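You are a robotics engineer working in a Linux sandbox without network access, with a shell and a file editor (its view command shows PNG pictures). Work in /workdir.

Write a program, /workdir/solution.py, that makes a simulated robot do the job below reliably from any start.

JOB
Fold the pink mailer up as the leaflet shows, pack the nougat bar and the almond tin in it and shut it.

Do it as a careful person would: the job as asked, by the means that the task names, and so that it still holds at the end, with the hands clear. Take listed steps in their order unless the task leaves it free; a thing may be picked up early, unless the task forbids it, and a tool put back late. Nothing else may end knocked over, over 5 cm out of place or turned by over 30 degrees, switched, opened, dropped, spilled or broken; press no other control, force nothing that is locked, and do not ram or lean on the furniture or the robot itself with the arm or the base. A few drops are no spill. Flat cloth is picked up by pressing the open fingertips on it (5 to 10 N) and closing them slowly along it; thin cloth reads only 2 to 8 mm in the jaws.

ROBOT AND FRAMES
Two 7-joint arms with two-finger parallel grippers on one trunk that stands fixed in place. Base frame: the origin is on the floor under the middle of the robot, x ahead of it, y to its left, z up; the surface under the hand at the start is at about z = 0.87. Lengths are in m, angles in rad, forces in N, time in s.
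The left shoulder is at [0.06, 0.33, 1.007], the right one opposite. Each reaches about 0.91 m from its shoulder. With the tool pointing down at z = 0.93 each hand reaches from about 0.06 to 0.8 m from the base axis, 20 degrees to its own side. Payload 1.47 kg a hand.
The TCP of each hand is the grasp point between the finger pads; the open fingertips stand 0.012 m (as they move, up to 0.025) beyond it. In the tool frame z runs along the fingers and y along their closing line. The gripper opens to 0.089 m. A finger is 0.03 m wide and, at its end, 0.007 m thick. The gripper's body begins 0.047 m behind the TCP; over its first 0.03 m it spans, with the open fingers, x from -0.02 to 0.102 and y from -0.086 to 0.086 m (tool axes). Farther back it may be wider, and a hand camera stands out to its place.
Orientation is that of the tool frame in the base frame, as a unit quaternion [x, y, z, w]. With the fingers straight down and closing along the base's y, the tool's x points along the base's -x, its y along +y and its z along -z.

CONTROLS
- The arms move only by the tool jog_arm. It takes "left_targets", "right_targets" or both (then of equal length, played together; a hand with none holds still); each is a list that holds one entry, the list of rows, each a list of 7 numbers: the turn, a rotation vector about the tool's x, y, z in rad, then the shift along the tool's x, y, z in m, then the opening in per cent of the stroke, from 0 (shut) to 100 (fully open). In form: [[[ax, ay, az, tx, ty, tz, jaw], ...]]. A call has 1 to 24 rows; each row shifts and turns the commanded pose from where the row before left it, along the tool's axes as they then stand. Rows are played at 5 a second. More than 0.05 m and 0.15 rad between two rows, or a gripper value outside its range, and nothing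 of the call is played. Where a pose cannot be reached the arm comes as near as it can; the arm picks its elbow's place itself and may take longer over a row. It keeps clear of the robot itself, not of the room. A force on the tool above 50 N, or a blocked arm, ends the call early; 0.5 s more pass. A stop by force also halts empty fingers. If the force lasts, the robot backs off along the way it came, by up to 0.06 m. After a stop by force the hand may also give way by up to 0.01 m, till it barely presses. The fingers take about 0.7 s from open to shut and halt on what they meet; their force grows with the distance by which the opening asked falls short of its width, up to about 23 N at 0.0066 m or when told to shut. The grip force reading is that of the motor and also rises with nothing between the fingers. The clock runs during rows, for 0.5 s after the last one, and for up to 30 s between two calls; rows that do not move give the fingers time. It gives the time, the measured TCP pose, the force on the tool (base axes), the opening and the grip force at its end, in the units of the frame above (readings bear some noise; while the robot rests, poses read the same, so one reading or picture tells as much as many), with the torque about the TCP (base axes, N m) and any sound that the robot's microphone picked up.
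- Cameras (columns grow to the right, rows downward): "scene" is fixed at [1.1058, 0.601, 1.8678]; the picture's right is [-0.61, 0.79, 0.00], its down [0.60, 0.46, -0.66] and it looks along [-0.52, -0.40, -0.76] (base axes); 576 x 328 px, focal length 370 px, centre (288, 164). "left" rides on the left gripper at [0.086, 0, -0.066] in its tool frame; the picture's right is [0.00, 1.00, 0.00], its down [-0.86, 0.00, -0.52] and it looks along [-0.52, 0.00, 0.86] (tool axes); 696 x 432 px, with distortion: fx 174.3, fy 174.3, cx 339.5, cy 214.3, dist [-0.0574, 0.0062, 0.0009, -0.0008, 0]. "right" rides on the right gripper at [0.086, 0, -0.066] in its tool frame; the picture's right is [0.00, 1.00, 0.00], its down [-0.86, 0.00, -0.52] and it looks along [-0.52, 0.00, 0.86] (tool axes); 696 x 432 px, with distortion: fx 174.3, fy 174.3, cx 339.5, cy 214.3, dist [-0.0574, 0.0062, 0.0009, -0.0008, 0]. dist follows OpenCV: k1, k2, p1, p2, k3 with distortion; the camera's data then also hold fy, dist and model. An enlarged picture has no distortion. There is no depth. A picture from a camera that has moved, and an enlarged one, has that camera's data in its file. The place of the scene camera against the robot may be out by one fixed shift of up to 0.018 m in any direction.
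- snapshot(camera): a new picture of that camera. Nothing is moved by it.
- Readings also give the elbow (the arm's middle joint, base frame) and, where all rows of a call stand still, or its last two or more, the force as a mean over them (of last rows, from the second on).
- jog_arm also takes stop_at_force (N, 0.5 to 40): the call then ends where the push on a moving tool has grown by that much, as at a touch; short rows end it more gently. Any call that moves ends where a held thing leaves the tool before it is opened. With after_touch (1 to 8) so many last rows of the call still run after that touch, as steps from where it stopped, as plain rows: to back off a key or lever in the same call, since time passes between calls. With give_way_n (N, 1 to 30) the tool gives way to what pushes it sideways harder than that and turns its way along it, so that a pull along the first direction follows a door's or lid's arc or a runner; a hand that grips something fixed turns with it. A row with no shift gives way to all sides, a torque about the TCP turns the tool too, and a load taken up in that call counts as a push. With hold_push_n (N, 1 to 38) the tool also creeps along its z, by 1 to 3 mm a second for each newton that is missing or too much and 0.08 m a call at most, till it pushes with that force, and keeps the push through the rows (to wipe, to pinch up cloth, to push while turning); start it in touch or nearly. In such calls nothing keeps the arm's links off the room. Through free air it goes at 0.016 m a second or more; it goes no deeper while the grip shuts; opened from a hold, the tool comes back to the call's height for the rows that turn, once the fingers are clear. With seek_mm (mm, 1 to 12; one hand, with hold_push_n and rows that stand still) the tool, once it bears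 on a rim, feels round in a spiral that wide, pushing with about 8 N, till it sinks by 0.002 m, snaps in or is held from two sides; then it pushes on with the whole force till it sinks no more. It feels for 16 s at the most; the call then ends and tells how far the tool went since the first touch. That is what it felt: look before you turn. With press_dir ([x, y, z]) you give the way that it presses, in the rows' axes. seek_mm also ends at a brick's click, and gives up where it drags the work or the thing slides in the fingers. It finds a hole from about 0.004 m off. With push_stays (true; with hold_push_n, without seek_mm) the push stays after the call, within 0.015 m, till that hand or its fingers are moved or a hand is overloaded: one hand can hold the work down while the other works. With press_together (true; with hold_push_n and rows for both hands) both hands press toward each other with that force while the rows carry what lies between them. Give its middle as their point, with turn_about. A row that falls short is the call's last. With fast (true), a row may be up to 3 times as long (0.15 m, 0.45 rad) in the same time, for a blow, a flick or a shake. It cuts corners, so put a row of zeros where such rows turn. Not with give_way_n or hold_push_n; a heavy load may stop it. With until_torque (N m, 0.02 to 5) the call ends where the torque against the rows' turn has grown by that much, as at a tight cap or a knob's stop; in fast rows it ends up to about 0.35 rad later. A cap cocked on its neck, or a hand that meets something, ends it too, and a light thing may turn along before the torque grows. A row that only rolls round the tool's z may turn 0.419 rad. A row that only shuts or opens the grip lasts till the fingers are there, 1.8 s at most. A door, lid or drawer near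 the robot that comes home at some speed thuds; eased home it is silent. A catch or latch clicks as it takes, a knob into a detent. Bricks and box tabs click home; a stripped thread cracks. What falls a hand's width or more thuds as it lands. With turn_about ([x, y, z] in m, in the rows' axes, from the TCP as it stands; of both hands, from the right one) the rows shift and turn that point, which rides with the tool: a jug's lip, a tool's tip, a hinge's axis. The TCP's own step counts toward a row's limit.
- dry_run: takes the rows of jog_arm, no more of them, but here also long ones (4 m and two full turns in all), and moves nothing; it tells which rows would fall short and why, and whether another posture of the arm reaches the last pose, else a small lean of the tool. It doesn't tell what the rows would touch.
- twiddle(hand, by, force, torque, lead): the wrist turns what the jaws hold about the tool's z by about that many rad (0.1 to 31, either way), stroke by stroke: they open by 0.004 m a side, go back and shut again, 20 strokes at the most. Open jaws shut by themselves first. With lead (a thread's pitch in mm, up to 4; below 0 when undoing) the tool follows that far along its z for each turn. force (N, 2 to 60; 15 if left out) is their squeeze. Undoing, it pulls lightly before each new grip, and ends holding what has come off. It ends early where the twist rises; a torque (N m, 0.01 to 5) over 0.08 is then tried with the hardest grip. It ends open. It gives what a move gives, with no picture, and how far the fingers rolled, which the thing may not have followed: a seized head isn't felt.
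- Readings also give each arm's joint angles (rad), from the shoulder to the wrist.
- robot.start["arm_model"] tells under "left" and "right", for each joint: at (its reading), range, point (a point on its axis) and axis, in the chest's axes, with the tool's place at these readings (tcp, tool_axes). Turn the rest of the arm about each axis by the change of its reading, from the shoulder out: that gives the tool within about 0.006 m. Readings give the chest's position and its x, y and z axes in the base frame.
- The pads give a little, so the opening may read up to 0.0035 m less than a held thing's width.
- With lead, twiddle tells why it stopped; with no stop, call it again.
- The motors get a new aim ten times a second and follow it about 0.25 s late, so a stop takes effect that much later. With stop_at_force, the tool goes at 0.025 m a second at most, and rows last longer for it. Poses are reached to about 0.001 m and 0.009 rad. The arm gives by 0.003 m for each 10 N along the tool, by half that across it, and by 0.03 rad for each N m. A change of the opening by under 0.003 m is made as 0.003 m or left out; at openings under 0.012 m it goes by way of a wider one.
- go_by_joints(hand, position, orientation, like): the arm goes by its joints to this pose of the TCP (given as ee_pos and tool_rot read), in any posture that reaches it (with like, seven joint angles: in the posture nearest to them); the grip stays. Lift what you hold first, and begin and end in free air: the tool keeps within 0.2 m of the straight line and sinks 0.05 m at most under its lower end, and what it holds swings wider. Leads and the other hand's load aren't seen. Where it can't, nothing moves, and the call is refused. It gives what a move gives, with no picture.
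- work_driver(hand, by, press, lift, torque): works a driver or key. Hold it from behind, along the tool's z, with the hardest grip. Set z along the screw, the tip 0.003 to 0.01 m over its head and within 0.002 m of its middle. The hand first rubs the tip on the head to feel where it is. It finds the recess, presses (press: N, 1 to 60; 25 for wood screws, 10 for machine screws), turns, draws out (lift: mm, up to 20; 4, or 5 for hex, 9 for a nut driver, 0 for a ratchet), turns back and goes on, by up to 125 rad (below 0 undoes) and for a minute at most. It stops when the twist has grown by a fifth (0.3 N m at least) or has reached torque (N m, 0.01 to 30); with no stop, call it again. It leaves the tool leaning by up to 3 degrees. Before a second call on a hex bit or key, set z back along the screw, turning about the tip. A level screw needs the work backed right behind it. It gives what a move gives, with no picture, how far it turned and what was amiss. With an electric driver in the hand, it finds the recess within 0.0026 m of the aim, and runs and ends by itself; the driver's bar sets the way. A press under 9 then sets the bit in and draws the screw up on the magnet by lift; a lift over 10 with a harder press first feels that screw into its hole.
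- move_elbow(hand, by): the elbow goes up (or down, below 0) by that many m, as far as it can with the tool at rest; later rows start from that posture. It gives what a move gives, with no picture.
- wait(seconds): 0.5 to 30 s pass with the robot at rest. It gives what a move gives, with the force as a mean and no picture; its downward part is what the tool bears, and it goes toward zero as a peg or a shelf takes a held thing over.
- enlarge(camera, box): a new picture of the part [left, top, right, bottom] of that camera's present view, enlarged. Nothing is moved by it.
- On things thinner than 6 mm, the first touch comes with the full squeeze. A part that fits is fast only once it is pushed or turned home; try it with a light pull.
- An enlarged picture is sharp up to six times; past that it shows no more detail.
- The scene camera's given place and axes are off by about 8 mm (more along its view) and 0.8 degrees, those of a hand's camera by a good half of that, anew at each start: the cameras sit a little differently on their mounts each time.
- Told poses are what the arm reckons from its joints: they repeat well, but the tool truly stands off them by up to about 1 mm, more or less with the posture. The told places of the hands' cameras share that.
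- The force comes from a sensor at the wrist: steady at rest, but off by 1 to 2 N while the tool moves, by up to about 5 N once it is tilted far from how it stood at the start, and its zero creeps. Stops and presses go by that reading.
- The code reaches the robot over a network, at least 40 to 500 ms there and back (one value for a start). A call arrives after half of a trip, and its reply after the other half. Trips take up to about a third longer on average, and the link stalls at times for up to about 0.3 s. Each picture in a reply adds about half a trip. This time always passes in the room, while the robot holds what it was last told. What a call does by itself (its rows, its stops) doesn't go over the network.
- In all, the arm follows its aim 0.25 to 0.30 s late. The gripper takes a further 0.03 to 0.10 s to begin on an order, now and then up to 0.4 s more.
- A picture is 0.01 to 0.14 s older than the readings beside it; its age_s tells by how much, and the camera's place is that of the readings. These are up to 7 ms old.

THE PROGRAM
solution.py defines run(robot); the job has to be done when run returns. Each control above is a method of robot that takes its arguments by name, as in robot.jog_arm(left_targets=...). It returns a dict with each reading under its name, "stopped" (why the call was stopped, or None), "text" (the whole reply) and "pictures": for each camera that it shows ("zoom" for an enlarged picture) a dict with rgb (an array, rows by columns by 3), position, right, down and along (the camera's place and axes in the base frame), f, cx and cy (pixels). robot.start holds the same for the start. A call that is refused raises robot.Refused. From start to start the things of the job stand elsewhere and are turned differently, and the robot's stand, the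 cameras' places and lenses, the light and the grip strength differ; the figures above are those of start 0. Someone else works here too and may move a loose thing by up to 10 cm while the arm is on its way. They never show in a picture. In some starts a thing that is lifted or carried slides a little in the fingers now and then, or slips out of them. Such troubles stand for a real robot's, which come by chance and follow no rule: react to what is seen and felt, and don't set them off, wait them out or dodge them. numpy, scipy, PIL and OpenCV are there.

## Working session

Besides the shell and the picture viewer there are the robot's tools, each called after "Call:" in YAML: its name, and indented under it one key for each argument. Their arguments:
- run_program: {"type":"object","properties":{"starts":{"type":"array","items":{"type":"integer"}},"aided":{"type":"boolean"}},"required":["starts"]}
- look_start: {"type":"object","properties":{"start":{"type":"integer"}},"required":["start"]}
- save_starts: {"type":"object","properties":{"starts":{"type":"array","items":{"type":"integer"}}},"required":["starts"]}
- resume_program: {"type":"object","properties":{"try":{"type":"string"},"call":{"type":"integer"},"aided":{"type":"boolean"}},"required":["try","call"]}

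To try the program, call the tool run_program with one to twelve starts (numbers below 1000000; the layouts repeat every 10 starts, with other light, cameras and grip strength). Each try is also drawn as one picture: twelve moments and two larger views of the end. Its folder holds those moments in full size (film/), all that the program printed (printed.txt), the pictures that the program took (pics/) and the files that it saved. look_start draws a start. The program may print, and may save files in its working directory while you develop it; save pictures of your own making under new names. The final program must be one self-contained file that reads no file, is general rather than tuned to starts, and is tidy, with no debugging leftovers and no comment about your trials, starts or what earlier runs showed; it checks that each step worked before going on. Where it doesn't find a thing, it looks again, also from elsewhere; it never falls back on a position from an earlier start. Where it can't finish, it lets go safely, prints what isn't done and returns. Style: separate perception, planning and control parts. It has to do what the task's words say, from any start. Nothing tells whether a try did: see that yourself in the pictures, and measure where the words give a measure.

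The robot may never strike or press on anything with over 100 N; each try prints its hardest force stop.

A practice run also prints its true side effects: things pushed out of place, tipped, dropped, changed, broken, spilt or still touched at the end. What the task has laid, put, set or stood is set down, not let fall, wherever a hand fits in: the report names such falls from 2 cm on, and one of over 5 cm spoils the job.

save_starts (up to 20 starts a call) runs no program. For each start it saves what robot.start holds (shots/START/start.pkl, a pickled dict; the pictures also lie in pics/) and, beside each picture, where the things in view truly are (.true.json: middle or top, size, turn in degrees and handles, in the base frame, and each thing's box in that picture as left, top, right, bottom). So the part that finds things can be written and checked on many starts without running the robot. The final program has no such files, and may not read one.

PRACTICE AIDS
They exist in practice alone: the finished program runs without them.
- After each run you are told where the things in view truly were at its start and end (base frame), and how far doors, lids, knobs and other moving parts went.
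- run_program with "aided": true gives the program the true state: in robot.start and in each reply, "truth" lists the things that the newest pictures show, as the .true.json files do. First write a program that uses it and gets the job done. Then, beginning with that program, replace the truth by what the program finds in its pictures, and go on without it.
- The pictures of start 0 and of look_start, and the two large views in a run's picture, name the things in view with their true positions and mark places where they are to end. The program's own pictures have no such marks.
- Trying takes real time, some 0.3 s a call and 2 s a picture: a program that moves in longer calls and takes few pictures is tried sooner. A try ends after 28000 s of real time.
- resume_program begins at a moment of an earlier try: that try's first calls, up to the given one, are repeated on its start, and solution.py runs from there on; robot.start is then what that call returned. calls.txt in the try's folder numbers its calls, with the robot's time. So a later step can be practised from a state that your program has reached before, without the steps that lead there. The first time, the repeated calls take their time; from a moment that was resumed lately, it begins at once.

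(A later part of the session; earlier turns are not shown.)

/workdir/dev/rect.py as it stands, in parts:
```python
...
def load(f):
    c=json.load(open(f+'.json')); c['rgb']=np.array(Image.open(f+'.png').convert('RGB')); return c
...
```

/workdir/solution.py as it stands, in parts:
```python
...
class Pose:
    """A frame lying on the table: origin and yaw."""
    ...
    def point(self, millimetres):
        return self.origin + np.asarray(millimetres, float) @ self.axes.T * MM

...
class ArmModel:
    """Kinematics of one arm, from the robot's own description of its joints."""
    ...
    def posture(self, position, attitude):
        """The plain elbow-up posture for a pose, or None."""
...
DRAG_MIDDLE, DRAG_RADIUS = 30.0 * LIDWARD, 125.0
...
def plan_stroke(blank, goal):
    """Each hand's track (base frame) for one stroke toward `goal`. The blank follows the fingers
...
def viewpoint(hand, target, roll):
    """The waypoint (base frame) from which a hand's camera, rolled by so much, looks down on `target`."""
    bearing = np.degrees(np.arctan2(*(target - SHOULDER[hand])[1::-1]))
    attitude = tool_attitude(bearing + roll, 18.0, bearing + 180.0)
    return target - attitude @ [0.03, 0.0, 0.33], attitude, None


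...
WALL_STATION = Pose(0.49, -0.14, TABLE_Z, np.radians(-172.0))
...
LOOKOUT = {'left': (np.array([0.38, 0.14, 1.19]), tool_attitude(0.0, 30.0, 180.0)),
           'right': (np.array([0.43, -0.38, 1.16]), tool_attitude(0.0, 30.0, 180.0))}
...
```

```bash
cd /workdir/dev; python3 - <<'E'
S={}; exec(open('/workdir/solution.py').read(),S); globals().update(S)
for b in (Pose(.52,.13,.87,2.8),Pose(.64,-.02,.87,1.0),Pose(.5,-.15,.87,0.1)):
    t=plan_stroke(b,WALL_STATION); print({h:(len(t[h]),t[h][0]*1000,t[h][-1]*1000) for h in t})
m=ArmModel(pickle.load(open('/workdir/shots/0/start.pkl','rb')),'left'); r=ArmModel(pickle.load(open('/workdir/shots/0/start.pkl','rb')),'right')
for h,A in (('left',m),('right',r)):
    print(h,A.posture(*LOOKOUT[h]))
    for roll in (-75,75):
        w=viewpoint(h,WALL_STATION.point(DRAG_MIDDLE),roll); print(w[0]*1000,A.posture(*w[:2]))
E
```

```text
{'left': (2, array([510.7, 239.5, 872.7]), array([500.8,  69.7, 872.7])), 'right': (2, array([510.7, -10.5, 872.7]), array([ 500.8, -180.3,  872.7]))}
{'left': (2, array([622.3, 131.5, 872.7]), array([522.3,  -6. , 872.7])), 'right': (2, array([ 622.3, -118.5,  872.7]), array([ 522.3, -256. ,  872.7]))}
{'left': (21, array([401.5, -35.4, 872.7]), array([589.7, -93.7, 872.7])), 'right': (21, array([ 593. , -196.1,  872.7]), array([ 398.2, -254.4,  872.7]))}
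left [ 0.5 -0.7  0.1  2.1 -0.2  1.2  0.7]
[ 444.3  -68.1 1181.4] [ 0.8  0.  -0.   1.5  0.   1.3 -1.4]
[ 400.6 -106.2 1181.4] [ 0.9  0.   0.   1.5 -0.   1.3  1.4]
right [-0.1 -0.7 -0.   2.3  0.1  1.1 -0.2]
[ 381.5 -180.4 1181.4] [ 0.4 -0.6  0.   2.1 -0.   1.4  1.4]
[ 401.6 -234.8 1181.4] [ 0.3 -0.6 -0.   2.1  0.   1.4 -1.4]
```

Call:
run_program:
  starts: [0,1,3,4,6,8]
  aided: true

```text
start 0: the program ran to its end; ended at 795 s after 348 calls; force stops 0; side effects: none; picture: runs/040_start0/film.png
truly, at the start (base frame, m): pink mailer middle [0.603, 0.062, 0.871], turned 165.0 degrees; nougat bar middle [0.662, -0.239, 0.879], turned 75.0 degrees; pink mailer inside top [0.602, 0.059, 0.873], turned 165.0 degrees; almond tin middle [0.64, 0.388, 0.88], turned 77.0 degrees; mailer leaflet middle [0.446, 0.559, 1.003], turned 84.0 degrees
truly, at the end (base frame, m): pink mailer middle [0.477, -0.074, 0.871], turned 100.0 degrees; nougat bar middle [0.507, -0.068, 0.882], turned -81.0 degrees; pink mailer inside top [0.473, -0.074, 0.873], turned 100.0 degrees; almond tin middle [0.457, -0.077, 0.883], turned 87.0 degrees; pink mailer right wall top middle [0.463, 0.01, 0.934], turned to 91.4 degrees (shut 90.0, open 0.0); pink mailer left wall top middle [0.492, -0.158, 0.934], turned to 91.0 degrees (shut 90.0, open 0.0); pink mailer right lid wing middle [0.464, 0.002, 0.909], turned to 89.2 degrees (shut 90.0, open 0.0); pink mailer right outer wall middle [0.463, 0.014, 0.903], turned to 89.6 degrees (shut 90.0, open 0.0); pink mailer right inner wall middle [0.464, 0.007, 0.903], turned to 87.9 degrees (shut 90.0, open 0.0); pink mailer right front ear middle [0.495, 0.016, 0.902], turned to 89.5 degrees (shut 90.0, open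 0.0); pink mailer left outer wall middle [0.492, -0.161, 0.903], turned to 89.6 degrees (shut 90.0, open 0.0); pink mailer left lid wing middle [0.489, -0.15, 0.909], turned to 89.1 degrees (shut 90.0, open 0.0); pink mailer left inner wall middle [0.491, -0.154, 0.903], turned to 88.3 degrees (shut 90.0, open 0.0); pink mailer lid middle [0.477, -0.074, 0.932], turned to 91.2 degrees (shut 90.0, open 0.0); pink mailer back wall middle [0.422, -0.083, 0.903], turned to 91.1 degrees (shut 90.0, open 0.0); pink mailer tuck flap middle [0.531, -0.065, 0.902], turned to 88.3 degrees (shut 90.0, open 0.0)
truly, parts that move: pink mailer right front ear turns from 90 (shut) to 0 (open) degrees: 0 at the start, -24.4 to 159.4 on the way, 89.5 at the end; pink mailer right inner wall turns from 90 (shut) to 0 (open) degrees: -0 at the start, -0 to 112.4 on the way, 87.9 at the end; pink mailer right wall top turns from 90 (shut) to 0 (open) degrees: -0 at the start, -0 to 99 on the way, 91.4 at the end; pink mailer right outer wall turns from 90 (shut) to 0 (open) degrees: 0 at the start, -3 to 90.5 on the way, 89.6 at the end; pink mailer right back ear turns from 90 (shut) to 0 (open) degrees: -0 at the start, -64.6 to 155.1 on the way, 89.5 at the end; pink mailer right lid wing turns from 90 (shut) to 0 (open) degrees: 0 at the start, 0 to 151.8 on the way, 89.2 at the end; pink mailer front wall turns from 90 (shut) to 0 (open) degrees: -0 at the start, -0 to 145.3 on the way, 89.2 at the end; pink mailer back wall turns from 90 (shut) to 0 (open) degrees: -0 at the start, -0 to 156.8 on the way, 91.1 at the end

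start 1: the program ran to its end; ended at 68 s after 40 calls; force stops 1, the hardest at 50 N; side effects: gift mailer back is still touched; gift mailer right back ear is still touched; gift mailer left side is still touched; picture: runs/040_start1/film.png
truly, at the start (base frame, m): pink mailer middle [0.524, 0.031, 0.871], turned 9.0 degrees; nougat bar middle [0.583, -0.24, 0.879], turned 17.0 degrees; pink mailer inside top [0.524, 0.035, 0.873], turned 9.0 degrees; almond tin middle [0.583, 0.416, 0.88], turned 118.0 degrees; mailer leaflet middle [0.418, 0.545, 1.003], turned 94.0 degrees; pink mailer left front ear middle [0.43, -0.072, 0.871], turned to 0.0 degrees (shut 90.0, open 0.0); pink mailer left wall top middle [0.372, 0.006, 0.871], turned to -0.0 degrees (shut 90.0, open 0.0); pink mailer left inner wall middle [0.338, 0.0, 0.871], turned to -0.0 degrees (shut 90.0, open 0.0); pink mailer left outer wall middle [0.406, 0.011, 0.871], turned to 0.0 degrees (shut 90.0, open 0.0); pink mailer front wall middle [0.539, -0.056, 0.871], turned to -0.0 degrees (shut 90.0, open 0.0); pink mailer left back ear middle [0.402, 0.099, 0.871], turned to 0.0 degrees (shut 90.0, open 0.0); pink mailer back wall middle [0.51, 0.118, 0.871], turned to -0.0 degrees (shut 90.0, open 0.0); pink mailer right front ear middle [0.647, -0.037, 0.871], turned to 0.0 degrees (shut 90.0, open 0.0); pink mailer left lid wing middle [0.397, 0.187, 0.871], turned to 0.0 degrees (shut 90.0, open 0.0); pink mailer right outer wall middle [0.643, 0.05, 0.871], turned to 0.0 degrees (shut 90.0, open 0.0); pink mailer lid middle [0.496, 0.203, 0.871], turned to 0.0 degrees (shut 90.0, open 0.0)
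truly, at the end (base frame, m): pink mailer middle [0.516, -0.193, 0.872], turned 33.0 degrees; nougat bar middle [0.64, -0.539, 0.879], turned -20.0 degrees; pink mailer inside top [0.513, -0.19, 0.873], turned 33.0 degrees; almond tin middle [0.583, 0.416, 0.88], turned 118.0 degrees; pink mailer right back ear middle [0.56, -0.061, 0.872], turned to 0.1 degrees (shut 90.0, open 0.0); pink mailer left front ear middle [0.471, -0.326, 0.872], turned to 0.1 degrees (shut 90.0, open 0.0); pink mailer left outer wall middle [0.415, -0.259, 0.872], turned to -0.0 degrees (shut 90.0, open 0.0); pink mailer right lid wing middle [0.504, 0.008, 0.872], turned to 0.0 degrees (shut 90.0, open 0.0); pink mailer left wall top middle [0.386, -0.278, 0.872], turned to 0.3 degrees (shut 90.0, open 0.0); pink mailer back wall middle [0.467, -0.12, 0.872], turned to -0.0 degrees (shut 90.0, open 0.0); pink mailer left inner wall middle [0.357, -0.297, 0.872], turned to 0.0 degrees (shut 90.0, open 0.0); pink mailer front wall middle [0.564, -0.267, 0.872], turned to 0.0 degrees (shut 90.0, open 0.0); pink mailer right outer wall middle [0.616, -0.128, 0.872], turned to 0.0 degrees (shut 90.0, open 0.0); pink mailer lid middle [0.42, -0.048, 0.872], turned to 0.0 degrees (shut 90.0, open 0.0); pink mailer right wall top middle [0.645, -0.109, 0.872], turned to -0.0 degrees (shut 90.0, open 0.0); pink mailer left back ear middle [0.376, -0.181, 0.872], turned to 0.1 degrees (shut 90.0, open 0.0)
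truly, parts that move: pink mailer left front ear turns from 90 (shut) to 0 (open) degrees: 0 at the start, 0 to 0.1 on the way, 0.1 at the end; pink mailer left wall top turns from 90 (shut) to 0 (open) degrees: -0 at the start, -0 to 0.3 on the way, 0.3 at the end; pink mailer left inner wall turns from 90 (shut) to 0 (open) degrees: -0 at the start, -0 to -0 on the way, 0 at the end; pink mailer left outer wall turns from 90 (shut) to 0 (open) degrees: 0 at the start, 0 to 0 on the way, -0 at the end; pink mailer front wall turns from 90 (shut) to 0 (open) degrees: -0 at the start, -0 to -0 on the way, 0 at the end; pink mailer left back ear turns from 90 (shut) to 0 (open) degrees: 0 at the start, 0 to 0.1 on the way, 0.1 at the end; pink mailer back wall turns from 90 (shut) to 0 (open) degrees: -0 at the start, -0 to -0 on the way, -0 at the end; pink mailer right front ear turns from 90 (shut) to 0 (open) degrees: 0 at the start, 0 to 0 on the way, 0 at the end

start 3: the program ran to its end; ended at 343 s after 157 calls; force stops 0; side effects: none; picture: runs/040_start3/film.png
truly, at the start (base frame, m): pink mailer middle [0.621, -0.038, 0.871], turned 68.0 degrees; nougat bar middle [0.64, -0.449, 0.879], turned 168.0 degrees; pink mailer inside top [0.618, -0.037, 0.873], turned 68.0 degrees; almond tin middle [0.658, 0.26, 0.88], turned 90.0 degrees; pink mailer tuck flap middle [0.384, 0.06, 0.871], turned to 0.0 degrees (shut 90.0, open 0.0); pink mailer right lid wing middle [0.498, 0.121, 0.871], turned to 0.0 degrees (shut 90.0, open 0.0); pink mailer lid middle [0.46, 0.028, 0.871], turned to 0.0 degrees (shut 90.0, open 0.0); pink mailer left lid wing middle [0.422, -0.064, 0.871], turned to 0.0 degrees (shut 90.0, open 0.0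); pink mailer left back ear middle [0.499, -0.107, 0.871], turned to 0.0 degrees (shut 90.0, open 0.0); pink mailer left inner wall middle [0.549, -0.213, 0.871], turned to -0.0 degrees (shut 90.0, open 0.0); pink mailer left wall top middle [0.562, -0.182, 0.871], turned to -0.0 degrees (shut 90.0, open 0.0); pink mailer right back ear middle [0.583, 0.096, 0.871], turned to -0.0 degrees (shut 90.0, open 0.0); pink mailer back wall middle [0.54, -0.005, 0.871], turned to -0.0 degrees (shut 90.0, open 0.0); mailer leaflet middle [0.455, 0.443, 1.003], turned 87.0 degrees; pink mailer left outer wall middle [0.576, -0.149, 0.871], turned to 0.0 degrees (shut 90.0, open 0.0)
truly, at the end (base frame, m): pink mailer middle [0.481, -0.07, 0.871], turned 100.0 degrees; nougat bar middle [0.64, -0.54, 0.879], turned 160.0 degrees; pink mailer inside top [0.477, -0.071, 0.873], turned 100.0 degrees; almond tin middle [0.658, 0.26, 0.88], turned 90.0 degrees; pink mailer front wall middle [0.539, -0.06, 0.903], turned to 85.8 degrees (shut 90.0, open 0.0); pink mailer left front ear middle [0.563, -0.167, 0.901], turned to -9.9 degrees (shut 90.0, open 0.0); pink mailer left lid wing middle [0.393, -0.188, 0.972], turned to 0.2 degrees (shut 90.0, open 0.0); pink mailer lid middle [0.375, -0.089, 0.971], turned to -35.8 degrees (shut 90.0, open 0.0); pink mailer back wall middle [0.42, -0.081, 0.903], turned to 79.4 degrees (shut 90.0, open 0.0); pink mailer left outer wall middle [0.502, -0.188, 0.872], turned to 0.4 degrees (shut 90.0, open 0.0); pink mailer right front ear middle [0.5, 0.017, 0.903], turned to 94.9 degrees (shut 90.0, open 0.0); pink mailer left back ear middle [0.427, -0.188, 0.899], turned to -28.6 degrees (shut 90.0, open 0.0); pink mailer left wall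 top middle [0.508, -0.222, 0.872], turned to 0.1 degrees (shut 90.0, open 0.0); pink mailer right back ear middle [0.43, 0.006, 0.906], turned to 91.7 degrees (shut 90.0, open 0.0); pink mailer tuck flap middle [0.323, -0.098, 1.034], turned to 17.6 degrees (shut 90.0, open 0.0); pink mailer left inner wall middle [0.515, -0.256, 0.872], turned to -0.0 degrees (shut 90.0, open 0.0)
truly, parts that move: pink mailer tuck flap turns from 90 (shut) to 0 (open) degrees: 0 at the start, 0 to 48 on the way, 17.6 at the end; pink mailer right lid wing turns from 90 (shut) to 0 (open) degrees: 0 at the start, 0 to 0.1 on the way, 0.1 at the end; pink mailer lid turns from 90 (shut) to 0 (open) degrees: 0 at the start, -70.8 to 12.5 on the way, -35.8 at the end; pink mailer left lid wing turns from 90 (shut) to 0 (open) degrees: 0 at the start, 0 to 0.2 on the way, 0.2 at the end; pink mailer left back ear turns from 90 (shut) to 0 (open) degrees: 0 at the start, -68.2 to 0.1 on the way, -28.6 at the end; pink mailer left inner wall turns from 90 (shut) to 0 (open) degrees: -0 at the start, -0 to -0 on the way, -0 at the end; pink mailer left wall top turns from 90 (shut) to 0 (open) degrees: -0 at the start, -0 to 0.1 on the way, 0.1 at the end; pink mailer right back ear turns from 90 (shut) to 0 (open) degrees: -0 at the start, -68.2 to 155.7 on the way, 91.7 at the end

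start 4: the program ran to its end; ended at 854 s after 356 calls; force stops 0; side effects: none; picture: runs/040_start4/film.png
truly, at the start (base frame, m): pink mailer middle [0.517, 0.129, 0.871], turned 162.0 degrees; nougat bar middle [0.671, -0.126, 0.879], turned 48.0 degrees; pink mailer inside top [0.516, 0.125, 0.873], turned 162.0 degrees; almond tin middle [0.689, 0.443, 0.88], turned 57.0 degrees; mailer leaflet middle [0.439, 0.618, 1.003], turned 88.0 degrees; pink mailer right lid wing middle [0.368, -0.007, 0.871], turned to 0.0 degrees (shut 90.0, open 0.0); pink mailer lid middle [0.464, -0.037, 0.871], turned to 0.0 degrees (shut 90.0, open 0.0); pink mailer tuck flap middle [0.439, -0.116, 0.871], turned to 0.0 degrees (shut 90.0, open 0.0); pink mailer right back ear middle [0.386, 0.08, 0.871], turned to -0.0 degrees (shut 90.0, open 0.0); pink mailer back wall middle [0.49, 0.045, 0.871], turned to -0.0 degrees (shut 90.0, open 0.0); pink mailer left lid wing middle [0.56, -0.068, 0.871], turned to 0.0 degrees (shut 90.0, open 0.0); pink mailer right outer wall middle [0.403, 0.165, 0.871], turned to 0.0 degrees (shut 90.0, open 0.0); pink mailer right wall top middle [0.369, 0.176, 0.871], turned to -0.0 degrees (shut 90.0, open 0.0); pink mailer left back ear middle [0.596, 0.013, 0.871], turned to 0.0 degrees (shut 90.0, open 0.0); pink mailer right inner wall middle [0.337, 0.186, 0.871], turned to -0.0 degrees (shut 90.0, open 0.0); pink mailer left outer wall middle [0.631, 0.093, 0.871], turned to 0.0 degrees (shut 90.0, open 0.0)
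truly, at the end (base frame, m): pink mailer middle [0.568, -0.085, 0.872], turned 133.0 degrees; nougat bar middle [0.593, -0.059, 0.883], turned -47.0 degrees; pink mailer inside top [0.565, -0.088, 0.873], turned 133.0 degrees; almond tin middle [0.55, -0.098, 0.883], turned 99.0 degrees; pink mailer right lid wing middle [0.487, -0.023, 0.972], turned to -1.5 degrees (shut 90.0, open 0.0); pink mailer right wall top middle [0.473, 0.017, 0.912], turned to 56.0 degrees (shut 90.0, open 0.0); pink mailer right inner wall middle [0.493, -0.005, 0.926], turned to 67.0 degrees (shut 90.0, open 0.0); pink mailer left lid wing middle [0.622, -0.171, 0.974], turned to -8.4 degrees (shut 90.0, open 0.0); pink mailer right outer wall middle [0.49, -0.002, 0.89], turned to 35.8 degrees (shut 90.0, open 0.0); pink mailer tuck flap middle [0.605, -0.05, 1.0], turned to 58.2 degrees (shut 90.0, open 0.0); pink mailer right back ear middle [0.487, -0.045, 0.902], turned to 91.1 degrees (shut 90.0, open 0.0); pink mailer lid middle [0.556, -0.096, 0.971], turned to 48.6 degrees (shut 90.0, open 0.0); pink mailer back wall middle [0.526, -0.124, 0.903], turned to 89.3 degrees (shut 90.0, open 0.0); pink mailer left back ear middle [0.602, -0.169, 0.902], turned to 89.5 degrees (shut 90.0, open 0.0); pink mailer left wall top middle [0.626, -0.148, 0.934], turned to 94.9 degrees (shut 90.0, open 0.0); pink mailer left outer wall middle [0.628, -0.15, 0.903], turned to 89.6 degrees (shut 90.0, open 0.0)
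truly, parts that move: pink mailer right lid wing turns from 90 (shut) to 0 (open) degrees: 0 at the start, -24.9 to 155.9 on the way, -1.5 at the end; pink mailer lid turns from 90 (shut) to 0 (open) degrees: 0 at the start, -69.5 to 87.2 on the way, 48.6 at the end; pink mailer tuck flap turns from 90 (shut) to 0 (open) degrees: 0 at the start, 0 to 128.5 on the way, 58.2 at the end; pink mailer right back ear turns from 90 (shut) to 0 (open) degrees: -0 at the start, -66.8 to 154.5 on the way, 91.1 at the end; pink mailer back wall turns from 90 (shut) to 0 (open) degrees: -0 at the start, -0 to 157.5 on the way, 89.3 at the end; pink mailer left lid wing turns from 90 (shut) to 0 (open) degrees: 0 at the start, -13 to 4.4 on the way, -8.4 at the end; pink mailer right outer wall turns from 90 (shut) to 0 (open) degrees: 0 at the start, -1.9 to 90.4 on the way, 35.8 at the end; pink mailer right wall top turns from 90 (shut) to 0 (open) degrees: -0 at the start, -0 to 99.1 on the way, 56 at the end

start 6: the program ran to its end; ended at 11 s after 4 calls; force stops 0; side effects: none; picture: runs/040_start6/film.png
truly, at the start (base frame, m): pink mailer middle [0.578, -0.003, 0.871], turned 42.0 degrees; nougat bar middle [0.605, -0.338, 0.879], turned 13.0 degrees; pink mailer inside top [0.575, -0.001, 0.873], turned 42.0 degrees; almond tin middle [0.597, 0.3, 0.88], turned 79.0 degrees; pink mailer tuck flap middle [0.404, 0.187, 0.871], turned to 0.0 degrees (shut 90.0, open 0.0); pink mailer left lid wing middle [0.386, 0.058, 0.871], turned to 0.0 degrees (shut 90.0, open 0.0); pink mailer lid middle [0.46, 0.125, 0.871], turned to 0.0 degrees (shut 90.0, open 0.0); pink mailer right lid wing middle [0.534, 0.193, 0.871], turned to 0.0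 degrees (shut 90.0, open 0.0); pink mailer back wall middle [0.518, 0.062, 0.871], turned to -0.0 degrees (shut 90.0, open 0.0); pink mailer left back ear middle [0.438, -0.014, 0.871], turned to 0.0 degrees (shut 90.0, open 0.0); pink mailer left inner wall middle [0.438, -0.131, 0.871], turned to -0.0 degrees (shut 90.0, open 0.0); pink mailer right back ear middle [0.601, 0.135, 0.871], turned to -0.0 degrees (shut 90.0, open 0.0); pink mailer left wall top middle [0.463, -0.108, 0.871], turned to -0.0 degrees (shut 90.0, open 0.0); mailer leaflet middle [0.436, 0.475, 1.003], turned 88.0 degrees; pink mailer left outer wall middle [0.489, -0.084, 0.871], turned to 0.0 degrees (shut 90.0, open 0.0); pink mailer left front ear middle [0.555, -0.142, 0.871], turned to 0.0 degrees (shut 90.0, open 0.0)
truly, at the end (base frame, m): pink mailer middle [0.578, -0.003, 0.871], turned 42.0 degrees; nougat bar middle [0.605, -0.338, 0.879], turned 13.0 degrees; pink mailer inside top [0.575, -0.001, 0.873], turned 42.0 degrees; almond tin middle [0.597, 0.3, 0.88], turned 79.0 degrees; pink mailer tuck flap middle [0.404, 0.187, 0.871], turned to 0.0 degrees (shut 90.0, open 0.0); pink mailer left lid wing middle [0.386, 0.058, 0.871], turned to 0.0 degrees (shut 90.0, open 0.0); pink mailer lid middle [0.46, 0.125, 0.871], turned to 0.0 degrees (shut 90.0, open 0.0); pink mailer back wall middle [0.518, 0.062, 0.871], turned to -0.0 degrees (shut 90.0, open 0.0); pink mailer right lid wing middle [0.534, 0.193, 0.871], turned to 0.0 degrees (shut 90.0, open 0.0); pink mailer left back ear middle [0.438, -0.014, 0.871], turned to 0.0 degrees (shut 90.0, open 0.0); pink mailer right back ear middle [0.601, 0.135, 0.871], turned to -0.0 degrees (shut 90.0, open 0.0); pink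 mailer left inner wall middle [0.438, -0.131, 0.871], turned to -0.0 degrees (shut 90.0, open 0.0); pink mailer left outer wall middle [0.489, -0.084, 0.871], turned to 0.0 degrees (shut 90.0, open 0.0); pink mailer left wall top middle [0.463, -0.108, 0.871], turned to -0.0 degrees (shut 90.0, open 0.0); mailer leaflet middle [0.436, 0.475, 1.003], turned 88.0 degrees; pink mailer left front ear middle [0.555, -0.142, 0.871], turned to 0.0 degrees (shut 90.0, open 0.0)
truly, parts that move: pink mailer tuck flap turns from 90 (shut) to 0 (open) degrees: 0 at the start, 0 to 0 on the way, 0 at the end; pink mailer left lid wing turns from 90 (shut) to 0 (open) degrees: 0 at the start, 0 to 0 on the way, 0 at the end; pink mailer lid turns from 90 (shut) to 0 (open) degrees: 0 at the start, 0 to 0 on the way, 0 at the end; pink mailer right lid wing turns from 90 (shut) to 0 (open) degrees: 0 at the start, 0 to 0 on the way, 0 at the end; pink mailer back wall turns from 90 (shut) to 0 (open) degrees: -0 at the start, -0 to -0 on the way, -0 at the end; pink mailer left back ear turns from 90 (shut) to 0 (open) degrees: 0 at the start, 0 to 0 on the way, 0 at the end; pink mailer left inner wall turns from 90 (shut) to 0 (open) degrees: -0 at the start, -0 to -0 on the way, -0 at the end; pink mailer right back ear turns from 90 (shut) to 0 (open) degrees: -0 at the start, -0 to -0 on the way, -0 at the end

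start 8: the program ran to its end; ended at 575 s after 258 calls; force stops 0; side effects: none; picture: runs/040_start8/film.png
truly, at the start (base frame, m): pink mailer middle [0.637, -0.024, 0.871], turned 55.0 degrees; nougat bar middle [0.709, -0.371, 0.879], turned -71.0 degrees; pink mailer inside top [0.634, -0.022, 0.873], turned 55.0 degrees; almond tin middle [0.688, 0.252, 0.88], turned 126.0 degrees; pink mailer tuck flap middle [0.425, 0.123, 0.871], turned to 0.0 degrees (shut 90.0, open 0.0); pink mailer lid middle [0.493, 0.076, 0.871], turned to 0.0 degrees (shut 90.0, open 0.0); pink mailer left lid wing middle [0.436, -0.007, 0.871], turned to 0.0 degrees (shut 90.0, open 0.0); pink mailer right lid wing middle [0.55, 0.158, 0.871], turned to 0.0 degrees (shut 90.0, open 0.0); pink mailer back wall middle [0.564, 0.026, 0.871], turned to -0.0 degrees (shut 90.0, open 0.0); pink mailer left back ear middle [0.503, -0.065, 0.871], turned to 0.0 degrees (shut 90.0, open 0.0); pink mailer right back ear middle [0.628, 0.116, 0.871], turned to -0.0 degrees (shut 90.0, open 0.0)
truly, at the end (base frame, m): pink mailer middle [0.481, -0.072, 0.871], turned 100.0 degrees; nougat bar middle [0.64, -0.541, 0.879], turned -20.0 degrees; pink mailer inside top [0.477, -0.072, 0.873], turned 100.0 degrees; almond tin middle [0.688, 0.252, 0.88], turned 126.0 degrees; pink mailer left wall top middle [0.496, -0.156, 0.934], turned to 92.8 degrees (shut 90.0, open 0.0); pink mailer left front ear middle [0.527, -0.15, 0.902], turned to 89.5 degrees (shut 90.0, open 0.0); pink mailer left lid wing middle [0.42, -0.184, 0.985], turned to 1.4 degrees (shut 90.0, open 0.0); pink mailer front wall middle [0.536, -0.062, 0.903], turned to 89.9 degrees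 (shut 90.0, open 0.0); pink mailer lid middle [0.402, -0.086, 0.985], turned to -23.7 degrees (shut 90.0, open 0.0); pink mailer left inner wall middle [0.495, -0.152, 0.903], turned to 86.5 degrees (shut 90.0, open 0.0); pink mailer left outer wall middle [0.496, -0.159, 0.903], turned to 89.6 degrees (shut 90.0, open 0.0); pink mailer tuck flap middle [0.376, -0.09, 1.062], turned to 17.5 degrees (shut 90.0, open 0.0); pink mailer left back ear middle [0.464, -0.161, 0.902], turned to 89.5 degrees (shut 90.0, open 0.0); pink mailer right lid wing middle [0.409, -0.007, 0.995], turned to 90.8 degrees (shut 90.0, open 0.0); pink mailer right wall top middle [0.465, 0.012, 0.934], turned to 92.9 degrees (shut 90.0, open 0.0); pink mailer back wall middle [0.425, -0.082, 0.903], turned to 89.3 degrees (shut 90.0, open 0.0)
truly, parts that move: pink mailer tuck flap turns from 90 (shut) to 0 (open) degrees: 0 at the start, 0 to 46.8 on the way, 17.5 at the end; pink mailer lid turns from 90 (shut) to 0 (open) degrees: 0 at the start, -69.6 to 12.9 on the way, -23.7 at the end; pink mailer left lid wing turns from 90 (shut) to 0 (open) degrees: 0 at the start, 0 to 4.6 on the way, 1.4 at the end; pink mailer right lid wing turns from 90 (shut) to 0 (open) degrees: 0 at the start, 0 to 155 on the way, 90.8 at the end; pink mailer back wall turns from 90 (shut) to 0 (open) degrees: -0 at the start, -0 to 157.3 on the way, 89.3 at the end; pink mailer left back ear turns from 90 (shut) to 0 (open) degrees: 0 at the start, -66.2 to 150.2 on the way, 89.5 at the end; pink mailer right back ear turns from 90 (shut) to 0 (open) degrees: -0 at the start, -66.2 to 155.2 on the way, 89.5 at the end; pink mailer left inner wall turns from 90 (shut) to 0 (open) degrees: -0 at the start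, -0 to 110.8 on the way, 86.5 at the end
```

```bash
cd /workdir; for d in $(ls -d runs/*|tail -6); do echo $d $(grep -c look $d/log.txt); grep -E 'TROUBLE|CRASH|!!' $d/log.txt | cut -c1-170; grep look $d/log.txt | tail -1; done
```

```text
runs/040_start0 30
  !! #196 jog_arm heard: click, click
  !! #232 jog_arm heard: click, click
#348 look42 back=91 front=89 LBE=90 LFE=90 LI=88 LO=90 LT=91 LW=89 lid=91 RBE=90 RFE=90 RI=88 RO=90 RT=91 RW=89 tuck=88 [477.3 -74. ] 99.5
runs/040_start1 3
  !! #39 jog_arm stopped in row 8 (right hand): the force on the tool passed its limit at 50 N (the readings are from after the stop); the commanded pose is now the measu
TROUBLE stopped in row 8 (right hand): the force on the tool passed its limit at 50 N (the readings are from after the stop); the commanded pose is now the measured one
#35 look6  [ 502.  -203.2] 9.9
runs/040_start3 13
  !! #156 jog_arm left hand out of reach, approached as far as the arm can: row 1 (row 1: the arm is stretched; short by 0.007 m and 0.0 rad)
TROUBLE a pose was out of reach
#151 look17 back=80 front=90 LBE=-35 LFE=-10 lid=-35 RBE=92 RFE=95 tuck=18 [531.  -50.2] -114.8
runs/040_start4 30
  !! #201 jog_arm heard: click, click
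#356 look42 back=89 front=90 LBE=90 LFE=90 LI=85 LO=90 LT=95 LW=-8 lid=49 RBE=91 RFE=95 RI=67 RO=36 RT=56 tuck=58 [567.8 -85.5] 132.8
runs/040_start6 0
  !! #3 jog_arm right hand out of reach, approached as far as the arm can: row 14 (row 14: the arm would meet the robot's body; short by 0.004 m and 0.122 rad)
TROUBLE a pose was out of reach
runs/040_start8 21
  !! #192 jog_arm heard: click, click
  !! #230 jog_arm heard: click, click
  !! #257 jog_arm left hand out of reach, approached as far as the arm can: row 1 (row 1: the arm is stretched; short by 0.004 m and 0.0 rad)
TROUBLE a pose was out of reach
#252 look25 back=89 front=90 LBE=90 LFE=90 LI=86 LO=90 LT=93 lid=-27 RBE=90 RFE=90 RI=86 RO=90 RT=93 RW=91 tuck=18 [530.8 -49.6] -115.3
```

```bash
cd /workdir; ls; ls dev; wc -l dev/*.py
```

```text
__pycache__
dev
pics
runs
shots
solution.py
start0
base.py
chk.py
chk2.py
ctl.py
dbg.py
e1.py
e2.py
e3.py
ex.py
geom.py
job.py
job_old.py
kin.py
kk.py
lg.sh
mk.sh
mock.py
plan.py
r1.py
rect.py
see.py
t1.py
t2.py
x1.py
x2.py
    46 dev/base.py
    53 dev/chk.py
    10 dev/chk2.py
   153 dev/ctl.py
    48 dev/dbg.py
    16 dev/e1.py
    23 dev/e2.py
    40 dev/e3.py
    23 dev/ex.py
   216 dev/geom.py
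   410 dev/job.py
   318 dev/job_old.py
    70 dev/kin.py
    23 dev/kk.py
    29 dev/mock.py
   303 dev/plan.py
     7 dev/r1.py
    17 dev/rect.py
    51 dev/see.py
     8 dev/t1.py
    13 dev/t2.py
    50 dev/x1.py
    42 dev/x2.py
  1969 total
```

```bash
cd /workdir/dev; cat geom.py see.py
```

```text
import re
from collections import namedtuple

import cv2
import numpy as np
from scipy.spatial.transform import Rotation

MM = 0.001
UP = np.array([0.0, 0.0, 1.0])
TABLE_Z = 0.87


def unit(v):
    v = np.asarray(v, float)
    return v / np.linalg.norm(v)


def turn(axis, angle):
    """Rotation matrix for `angle` rad about the unit vector `axis`."""
    x, y, z = axis
    k = np.array([[0.0, -z, y], [z, 0.0, -x], [-y, x, 0.0]])
    return np.eye(3) + np.sin(angle) * k + (1.0 - np.cos(angle)) * k @ k


def rotvec(matrix):
    return Rotation.from_matrix(matrix).as_rotvec()


def from_rotvec(w):
    angle = np.linalg.norm(w)
    return np.eye(3) if angle < 1e-12 else turn(np.asarray(w) / angle, angle)


def wrap(angle):
    return (angle + np.pi) % (2.0 * np.pi) - np.pi


def heading(degrees):
    a = np.radians(degrees)
    return np.array([np.cos(a), np.sin(a), 0.0])


def tool_attitude(camera, lean=0.0, toward=0.0):
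    """A tool that points down with its camera at heading `camera`, its top then leant
    by `lean` toward the heading `toward` (all in degrees)."""
    x = heading(camera)
    upright = np.column_stack([x, np.cross(-UP, x), -UP])
    return turn(heading(toward + 90.0), np.radians(lean)) @ upright


class Pose:
    """A frame lying on the table: origin and yaw."""

    def __init__(self, x, y, z, yaw):
        self.origin = np.array([x, y, z], float)
        self.yaw = float(wrap(yaw))
        self.axes = turn(UP, self.yaw)

    def point(self, millimetres):
        return self.origin + np.asarray(millimetres, float) @ self.axes.T * MM

    def local(self, point):
        return (np.asarray(point) - self.origin) @ self.axes / MM


# ----------------------------------------------------------------------------------------
# The mailer. Millimetres in the blank's own frame: the origin is under the middle of the
# floor panel, y points toward the lid and x along the long walls.
# ----------------------------------------------------------------------------------------

CARD = 2.7
HALF_X, HALF_Y, WALL = 88.4, 56.5, 62.7
EAR_X, EAR_TIP = 85.0, 137.5
TOP_X, INNER_X, SIDE_TIP = 151.2, 158.3, 219.0
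LID_Y, TUCK_Y, TUCK_TIP = 119.2, 228.9, 287.0
WING_X, WING_TIP = 77.2, 131.0
SIDES = {'right': 1, 'left': -1}


class Panel:
    """A flat piece that hangs on `parent` by a crease through `pivot`; `out` points from
    the crease into the piece while the blank is flat."""

    def __init__(self, parent, pivot, out, outline):
        self.parent = parent
        self.pivot = np.array([*pivot, CARD / 2.0])
        self.out = np.array([*out, 0.0])
        self.axis = np.cross(self.out, UP)
        self.outline = np.array(outline, float)


def cut_blank():
    def both(half):
        return half + [(-x, y) for x, y in reversed(half)]

    notch = [(11.0 * np.cos(a), -LID_Y + 11.0 * np.sin(a)) for a in np.linspace(0, np.pi / 2, 4)[:3]]
    corner = [(52.5 + 20.0 * np.cos(a), 267.0 + 20.0 * np.sin(a)) for a in np.linspace(0, np.pi / 2, 5)]
    panels = {
        'floor': Panel(None, (0, 0), (0, 1), both([(HALF_X, -HALF_Y), (HALF_X, HALF_Y)])),
        'front': Panel('floor', (0, -HALF_Y), (0, -1), both([(EAR_X, -HALF_Y), (EAR_X, -LID_Y)] + notch)),
        'back': Panel('floor', (0, HALF_Y), (0, 1), both([(EAR_X, HALF_Y), (EAR_X, LID_Y)])),
        'lid': Panel('back', (0, LID_Y), (0, 1), both([(WING_X, LID_Y), (WING_X, TUCK_Y)])),
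        'tuck': Panel('lid', (0, TUCK_Y), (0, 1), both([(72.5, TUCK_Y)] + corner)),
    }
    ear = [(EAR_X, 60.0), (134.0, 60.0), (EAR_TIP, 63.5), (EAR_TIP, 101.0), (112.0, 115.5), (EAR_X, 117.5)]
    wing = [(WING_X, 121.5), (90.0, 124.5), (105.0, 133.0), (119.0, 149.0), (WING_TIP, 168.0),
            (WING_TIP, 203.0), (WING_X, 222.0)]
    for side, s in SIDES.items():
        def strip(x0, y0, x1, y1):
            return [(s * x0, -y0), (s * x1, -y1), (s * x1, y1), (s * x0, y0)]

        panels[side + ' outer'] = Panel('floor', (s * HALF_X, 0), (s, 0), strip(HALF_X, 57.5, TOP_X, 57.5))
        panels[side + ' top'] = Panel(side + ' outer', (s * TOP_X, 0), (s, 0), strip(TOP_X, 53.7, INNER_X, 53.5))
        panels[side + ' inner'] = Panel(side + ' top', (s * INNER_X, 0), (s, 0), strip(INNER_X, 53.5, SIDE_TIP, 51.0))
        panels[side + ' wing'] = Panel('lid', (s * WING_X, 0), (s, 0), [(s * x, y) for x, y in wing])
        for wall, e in (('front', -1), ('back', 1)):
            panels[f'{side} {wall} ear'] = Panel(wall, (s * EAR_X, 0), (s, 0), [(s * x, e * y) for x, y in ear])
    return panels


PANELS = cut_blank()


def fold(angles):
    """For each panel the (rotation, shift) that takes it from the flat blank to its place
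    at these crease angles (degrees; creases not named are flat)."""
    placed = {'floor': (np.eye(3), np.zeros(3))}
    for name, panel in PANELS.items():
        if panel.parent:
            rot, shift = placed[panel.parent]
            own = turn(panel.axis, np.radians(angles.get(name, 0.0)))
            placed[name] = (rot @ own, rot @ (panel.pivot - own @ panel.pivot) + shift)
    return placed


Item = namedtuple('Item', 'name length width height hand')
BAR = Item('nougat bar', 115.0, 36.0, 19.0, 'right')
TIN = Item('almond tin', 55.0, 55.0, 20.0, 'left')


# ----------------------------------------------------------------------------------------
# The robot's shape
# ----------------------------------------------------------------------------------------

HANDS = ('left', 'right')
STROKE = 88.9
SHOULDER = {'left': np.array([0.06, 0.33, 1.007]), 'right': np.array([0.06, -0.33, 1.007])}


def tip_length(opening):
    """How far the fingertips stand beyond the TCP at this opening (both in mm)."""
    return np.sqrt(55.0 ** 2 - (opening / 2.0 - 9.0) ** 2) - 29.8


class ArmModel:
    """Kinematics of one arm, from the robot's own description of its joints."""

    def __init__(self, start, hand):
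        model = start['arm_model'][hand]
        chest, axes = np.array(start['chest position']), np.array(start['chest axes']).T
        self.zero = np.array(model['at'])
        self.limits = np.array(model['range'])
        self.points = np.array(model['point']) @ axes.T + chest
        self.axes = np.array([unit(a) for a in np.array(model['axis']) @ axes.T])
        self.tcp = axes @ np.array(model['tcp']) + chest
        self.attitude = Rotation.from_matrix(axes @ np.array(model['tool_axes']).T).as_matrix()

    def forward(self, joints):
        """TCP, tool attitude, and a point and the direction of each joint's axis."""
        rot, shift, points, axes = np.eye(3), np.zeros(3), [], []
        for point, axis, angle in zip(self.points, self.axes, joints - self.zero):
            points.append(rot @ point + shift)
            axes.append(rot @ axis)
            own = turn(axis, angle)
            rot, shift = rot @ own, rot @ (point - own @ point) + shift
        return rot @ self.tcp + shift, rot @ self.attitude, np.array(points), np.array(axes)

    def inverse(self, position, attitude, joints, easy=None):
        """Joints near `joints` for this pose, drawn toward `easy`; None if out of reach."""
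        joints = np.array(joints, float)
        for step in range(60):
            tcp, rot, points, axes = self.forward(joints)
            error = np.r_[position - tcp, 0.3 * rotvec(attitude @ rot.T)]
            settling = easy is None or step >= 20
            if settling and np.linalg.norm(error) < 3e-4:
                return joints
            jacobian = np.vstack([np.cross(axes, tcp - points).T, 0.3 * axes.T])
            solver = jacobian.T @ np.linalg.inv(jacobian @ jacobian.T + 1e-4 * np.eye(6))
            change = solver @ error
            if not settling:
                change += (np.eye(7) - solver @ jacobian) @ (0.3 * (easy - joints))
            change *= min(1.0, 0.4 / max(np.abs(change).max(), 1e-9))
            joints = np.clip(joints + change, self.limits[:, 0] + 0.05, self.limits[:, 1] - 0.05)
        return None

    def posture(self, position, attitude):
        """The plain elbow-up posture for a pose, or None."""
        offset = position - self.points[0]
        bearing = np.arctan2(offset[1], offset[0])
        sense = np.sign(self.axes[0][2])
        roll = sense * wrap(bearing - twist_of(attitude))
        easy = np.array([sense * bearing, 0.2, 0.0, 1.5, 0.0, 1.4, np.clip(roll, -2.8, 2.8)])
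        return self.inverse(position, attitude, easy, easy)


def swing_of(attitude):
    """The rotation vector that leans a tool pointing down into this attitude."""
    axis = np.cross(-UP, attitude[:, 2])
    size = np.linalg.norm(axis)
    return axis if size < 1e-9 else axis / size * np.arctan2(size, -attitude[2, 2])


def twist_of(attitude):
    """The heading (rad) of the tool's camera once the lean is taken out."""
    x = from_rotvec(swing_of(attitude)).T @ attitude[:, 0]
    return np.arctan2(x[1], x[0])


# ----------------------------------------------------------------------------------------
# Perception: cameras
# ----------------------------------------------------------------------------------------


def axes_of(picture):
    return Rotation.from_matrix(np.column_stack([picture[key] for key in ('right', 'down', 'along')])).as_matrix()


def distorted(lens, rays):
    """Pixels of rays that are given in a camera's axes."""
    x, y = (rays[..., k] / np.maximum(rays[..., 2], 1e-3) for k in (0, 1))
    if 'dist' in lens:
        k1, k2, p1, p2, k3 = lens['dist']
        r2 = np.minimum(x * x + y * y, 8.0)
        radial = 1.0 + r2 * (k1 + r2 * (k2 + r2 * k3))
        x, y = x * radial + 2.0 * p1 * x * y + p2 * (r2 + 2.0 * x * x), y * radial + p1 * (r2 + 2.0 * y * y) + 2.0 * p2 * x * y
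    return np.stack([lens['f'] * x + lens['cx'], lens.get('fy', lens['f']) * y + lens['cy']], -1)


def outline_points(box, angles):
    """The corners of all panels (base frame)."""
    return box.point(np.vstack([np.c_[PANELS[name].outline, np.zeros(len(PANELS[name].outline))] @ rot.T + shift
                                for name, (rot, shift) in fold(angles).items()]))


class Eyes:
    """Takes pictures with the hands' cameras."""

    def __init__(self, robot, hands):
        self.robot, self.hands = robot, hands
        self.lenses = {hand: robot.start['pictures'][hand] for hand in HANDS}
        self.mounts = {}
        for hand, picture in self.lenses.items():
            position, attitude = hands.pose(hand)
            self.mounts[hand] = (np.array(picture['position']) - position) @ attitude, attitude.T @ axes_of(picture)

    def snapshot(self, camera):
        return dict(self.robot.snapshot(camera=camera)['pictures'][camera], camera=camera)

    def photograph(self, hand, points):
        """An enlarged picture that holds these points."""
        position, attitude = self.hands.pose(hand)
        offset, axes = self.mounts[hand]
        pixels = distorted(self.lenses[hand], ((points - position) @ attitude - offset) @ axes)
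        height, width = self.lenses[hand]['rgb'].shape[:2]
        left, top = np.clip(pixels.min(0) - 16.0, 0.0, [width - 60, height - 60])
        right, bottom = np.clip(pixels.max(0) + 16.0, [left + 59, top + 59], [width, height])
        return dict(self.robot.enlarge(camera=hand, box=[int(left), int(top), int(right), int(bottom)])['pictures']['zoom'], camera=hand)
```

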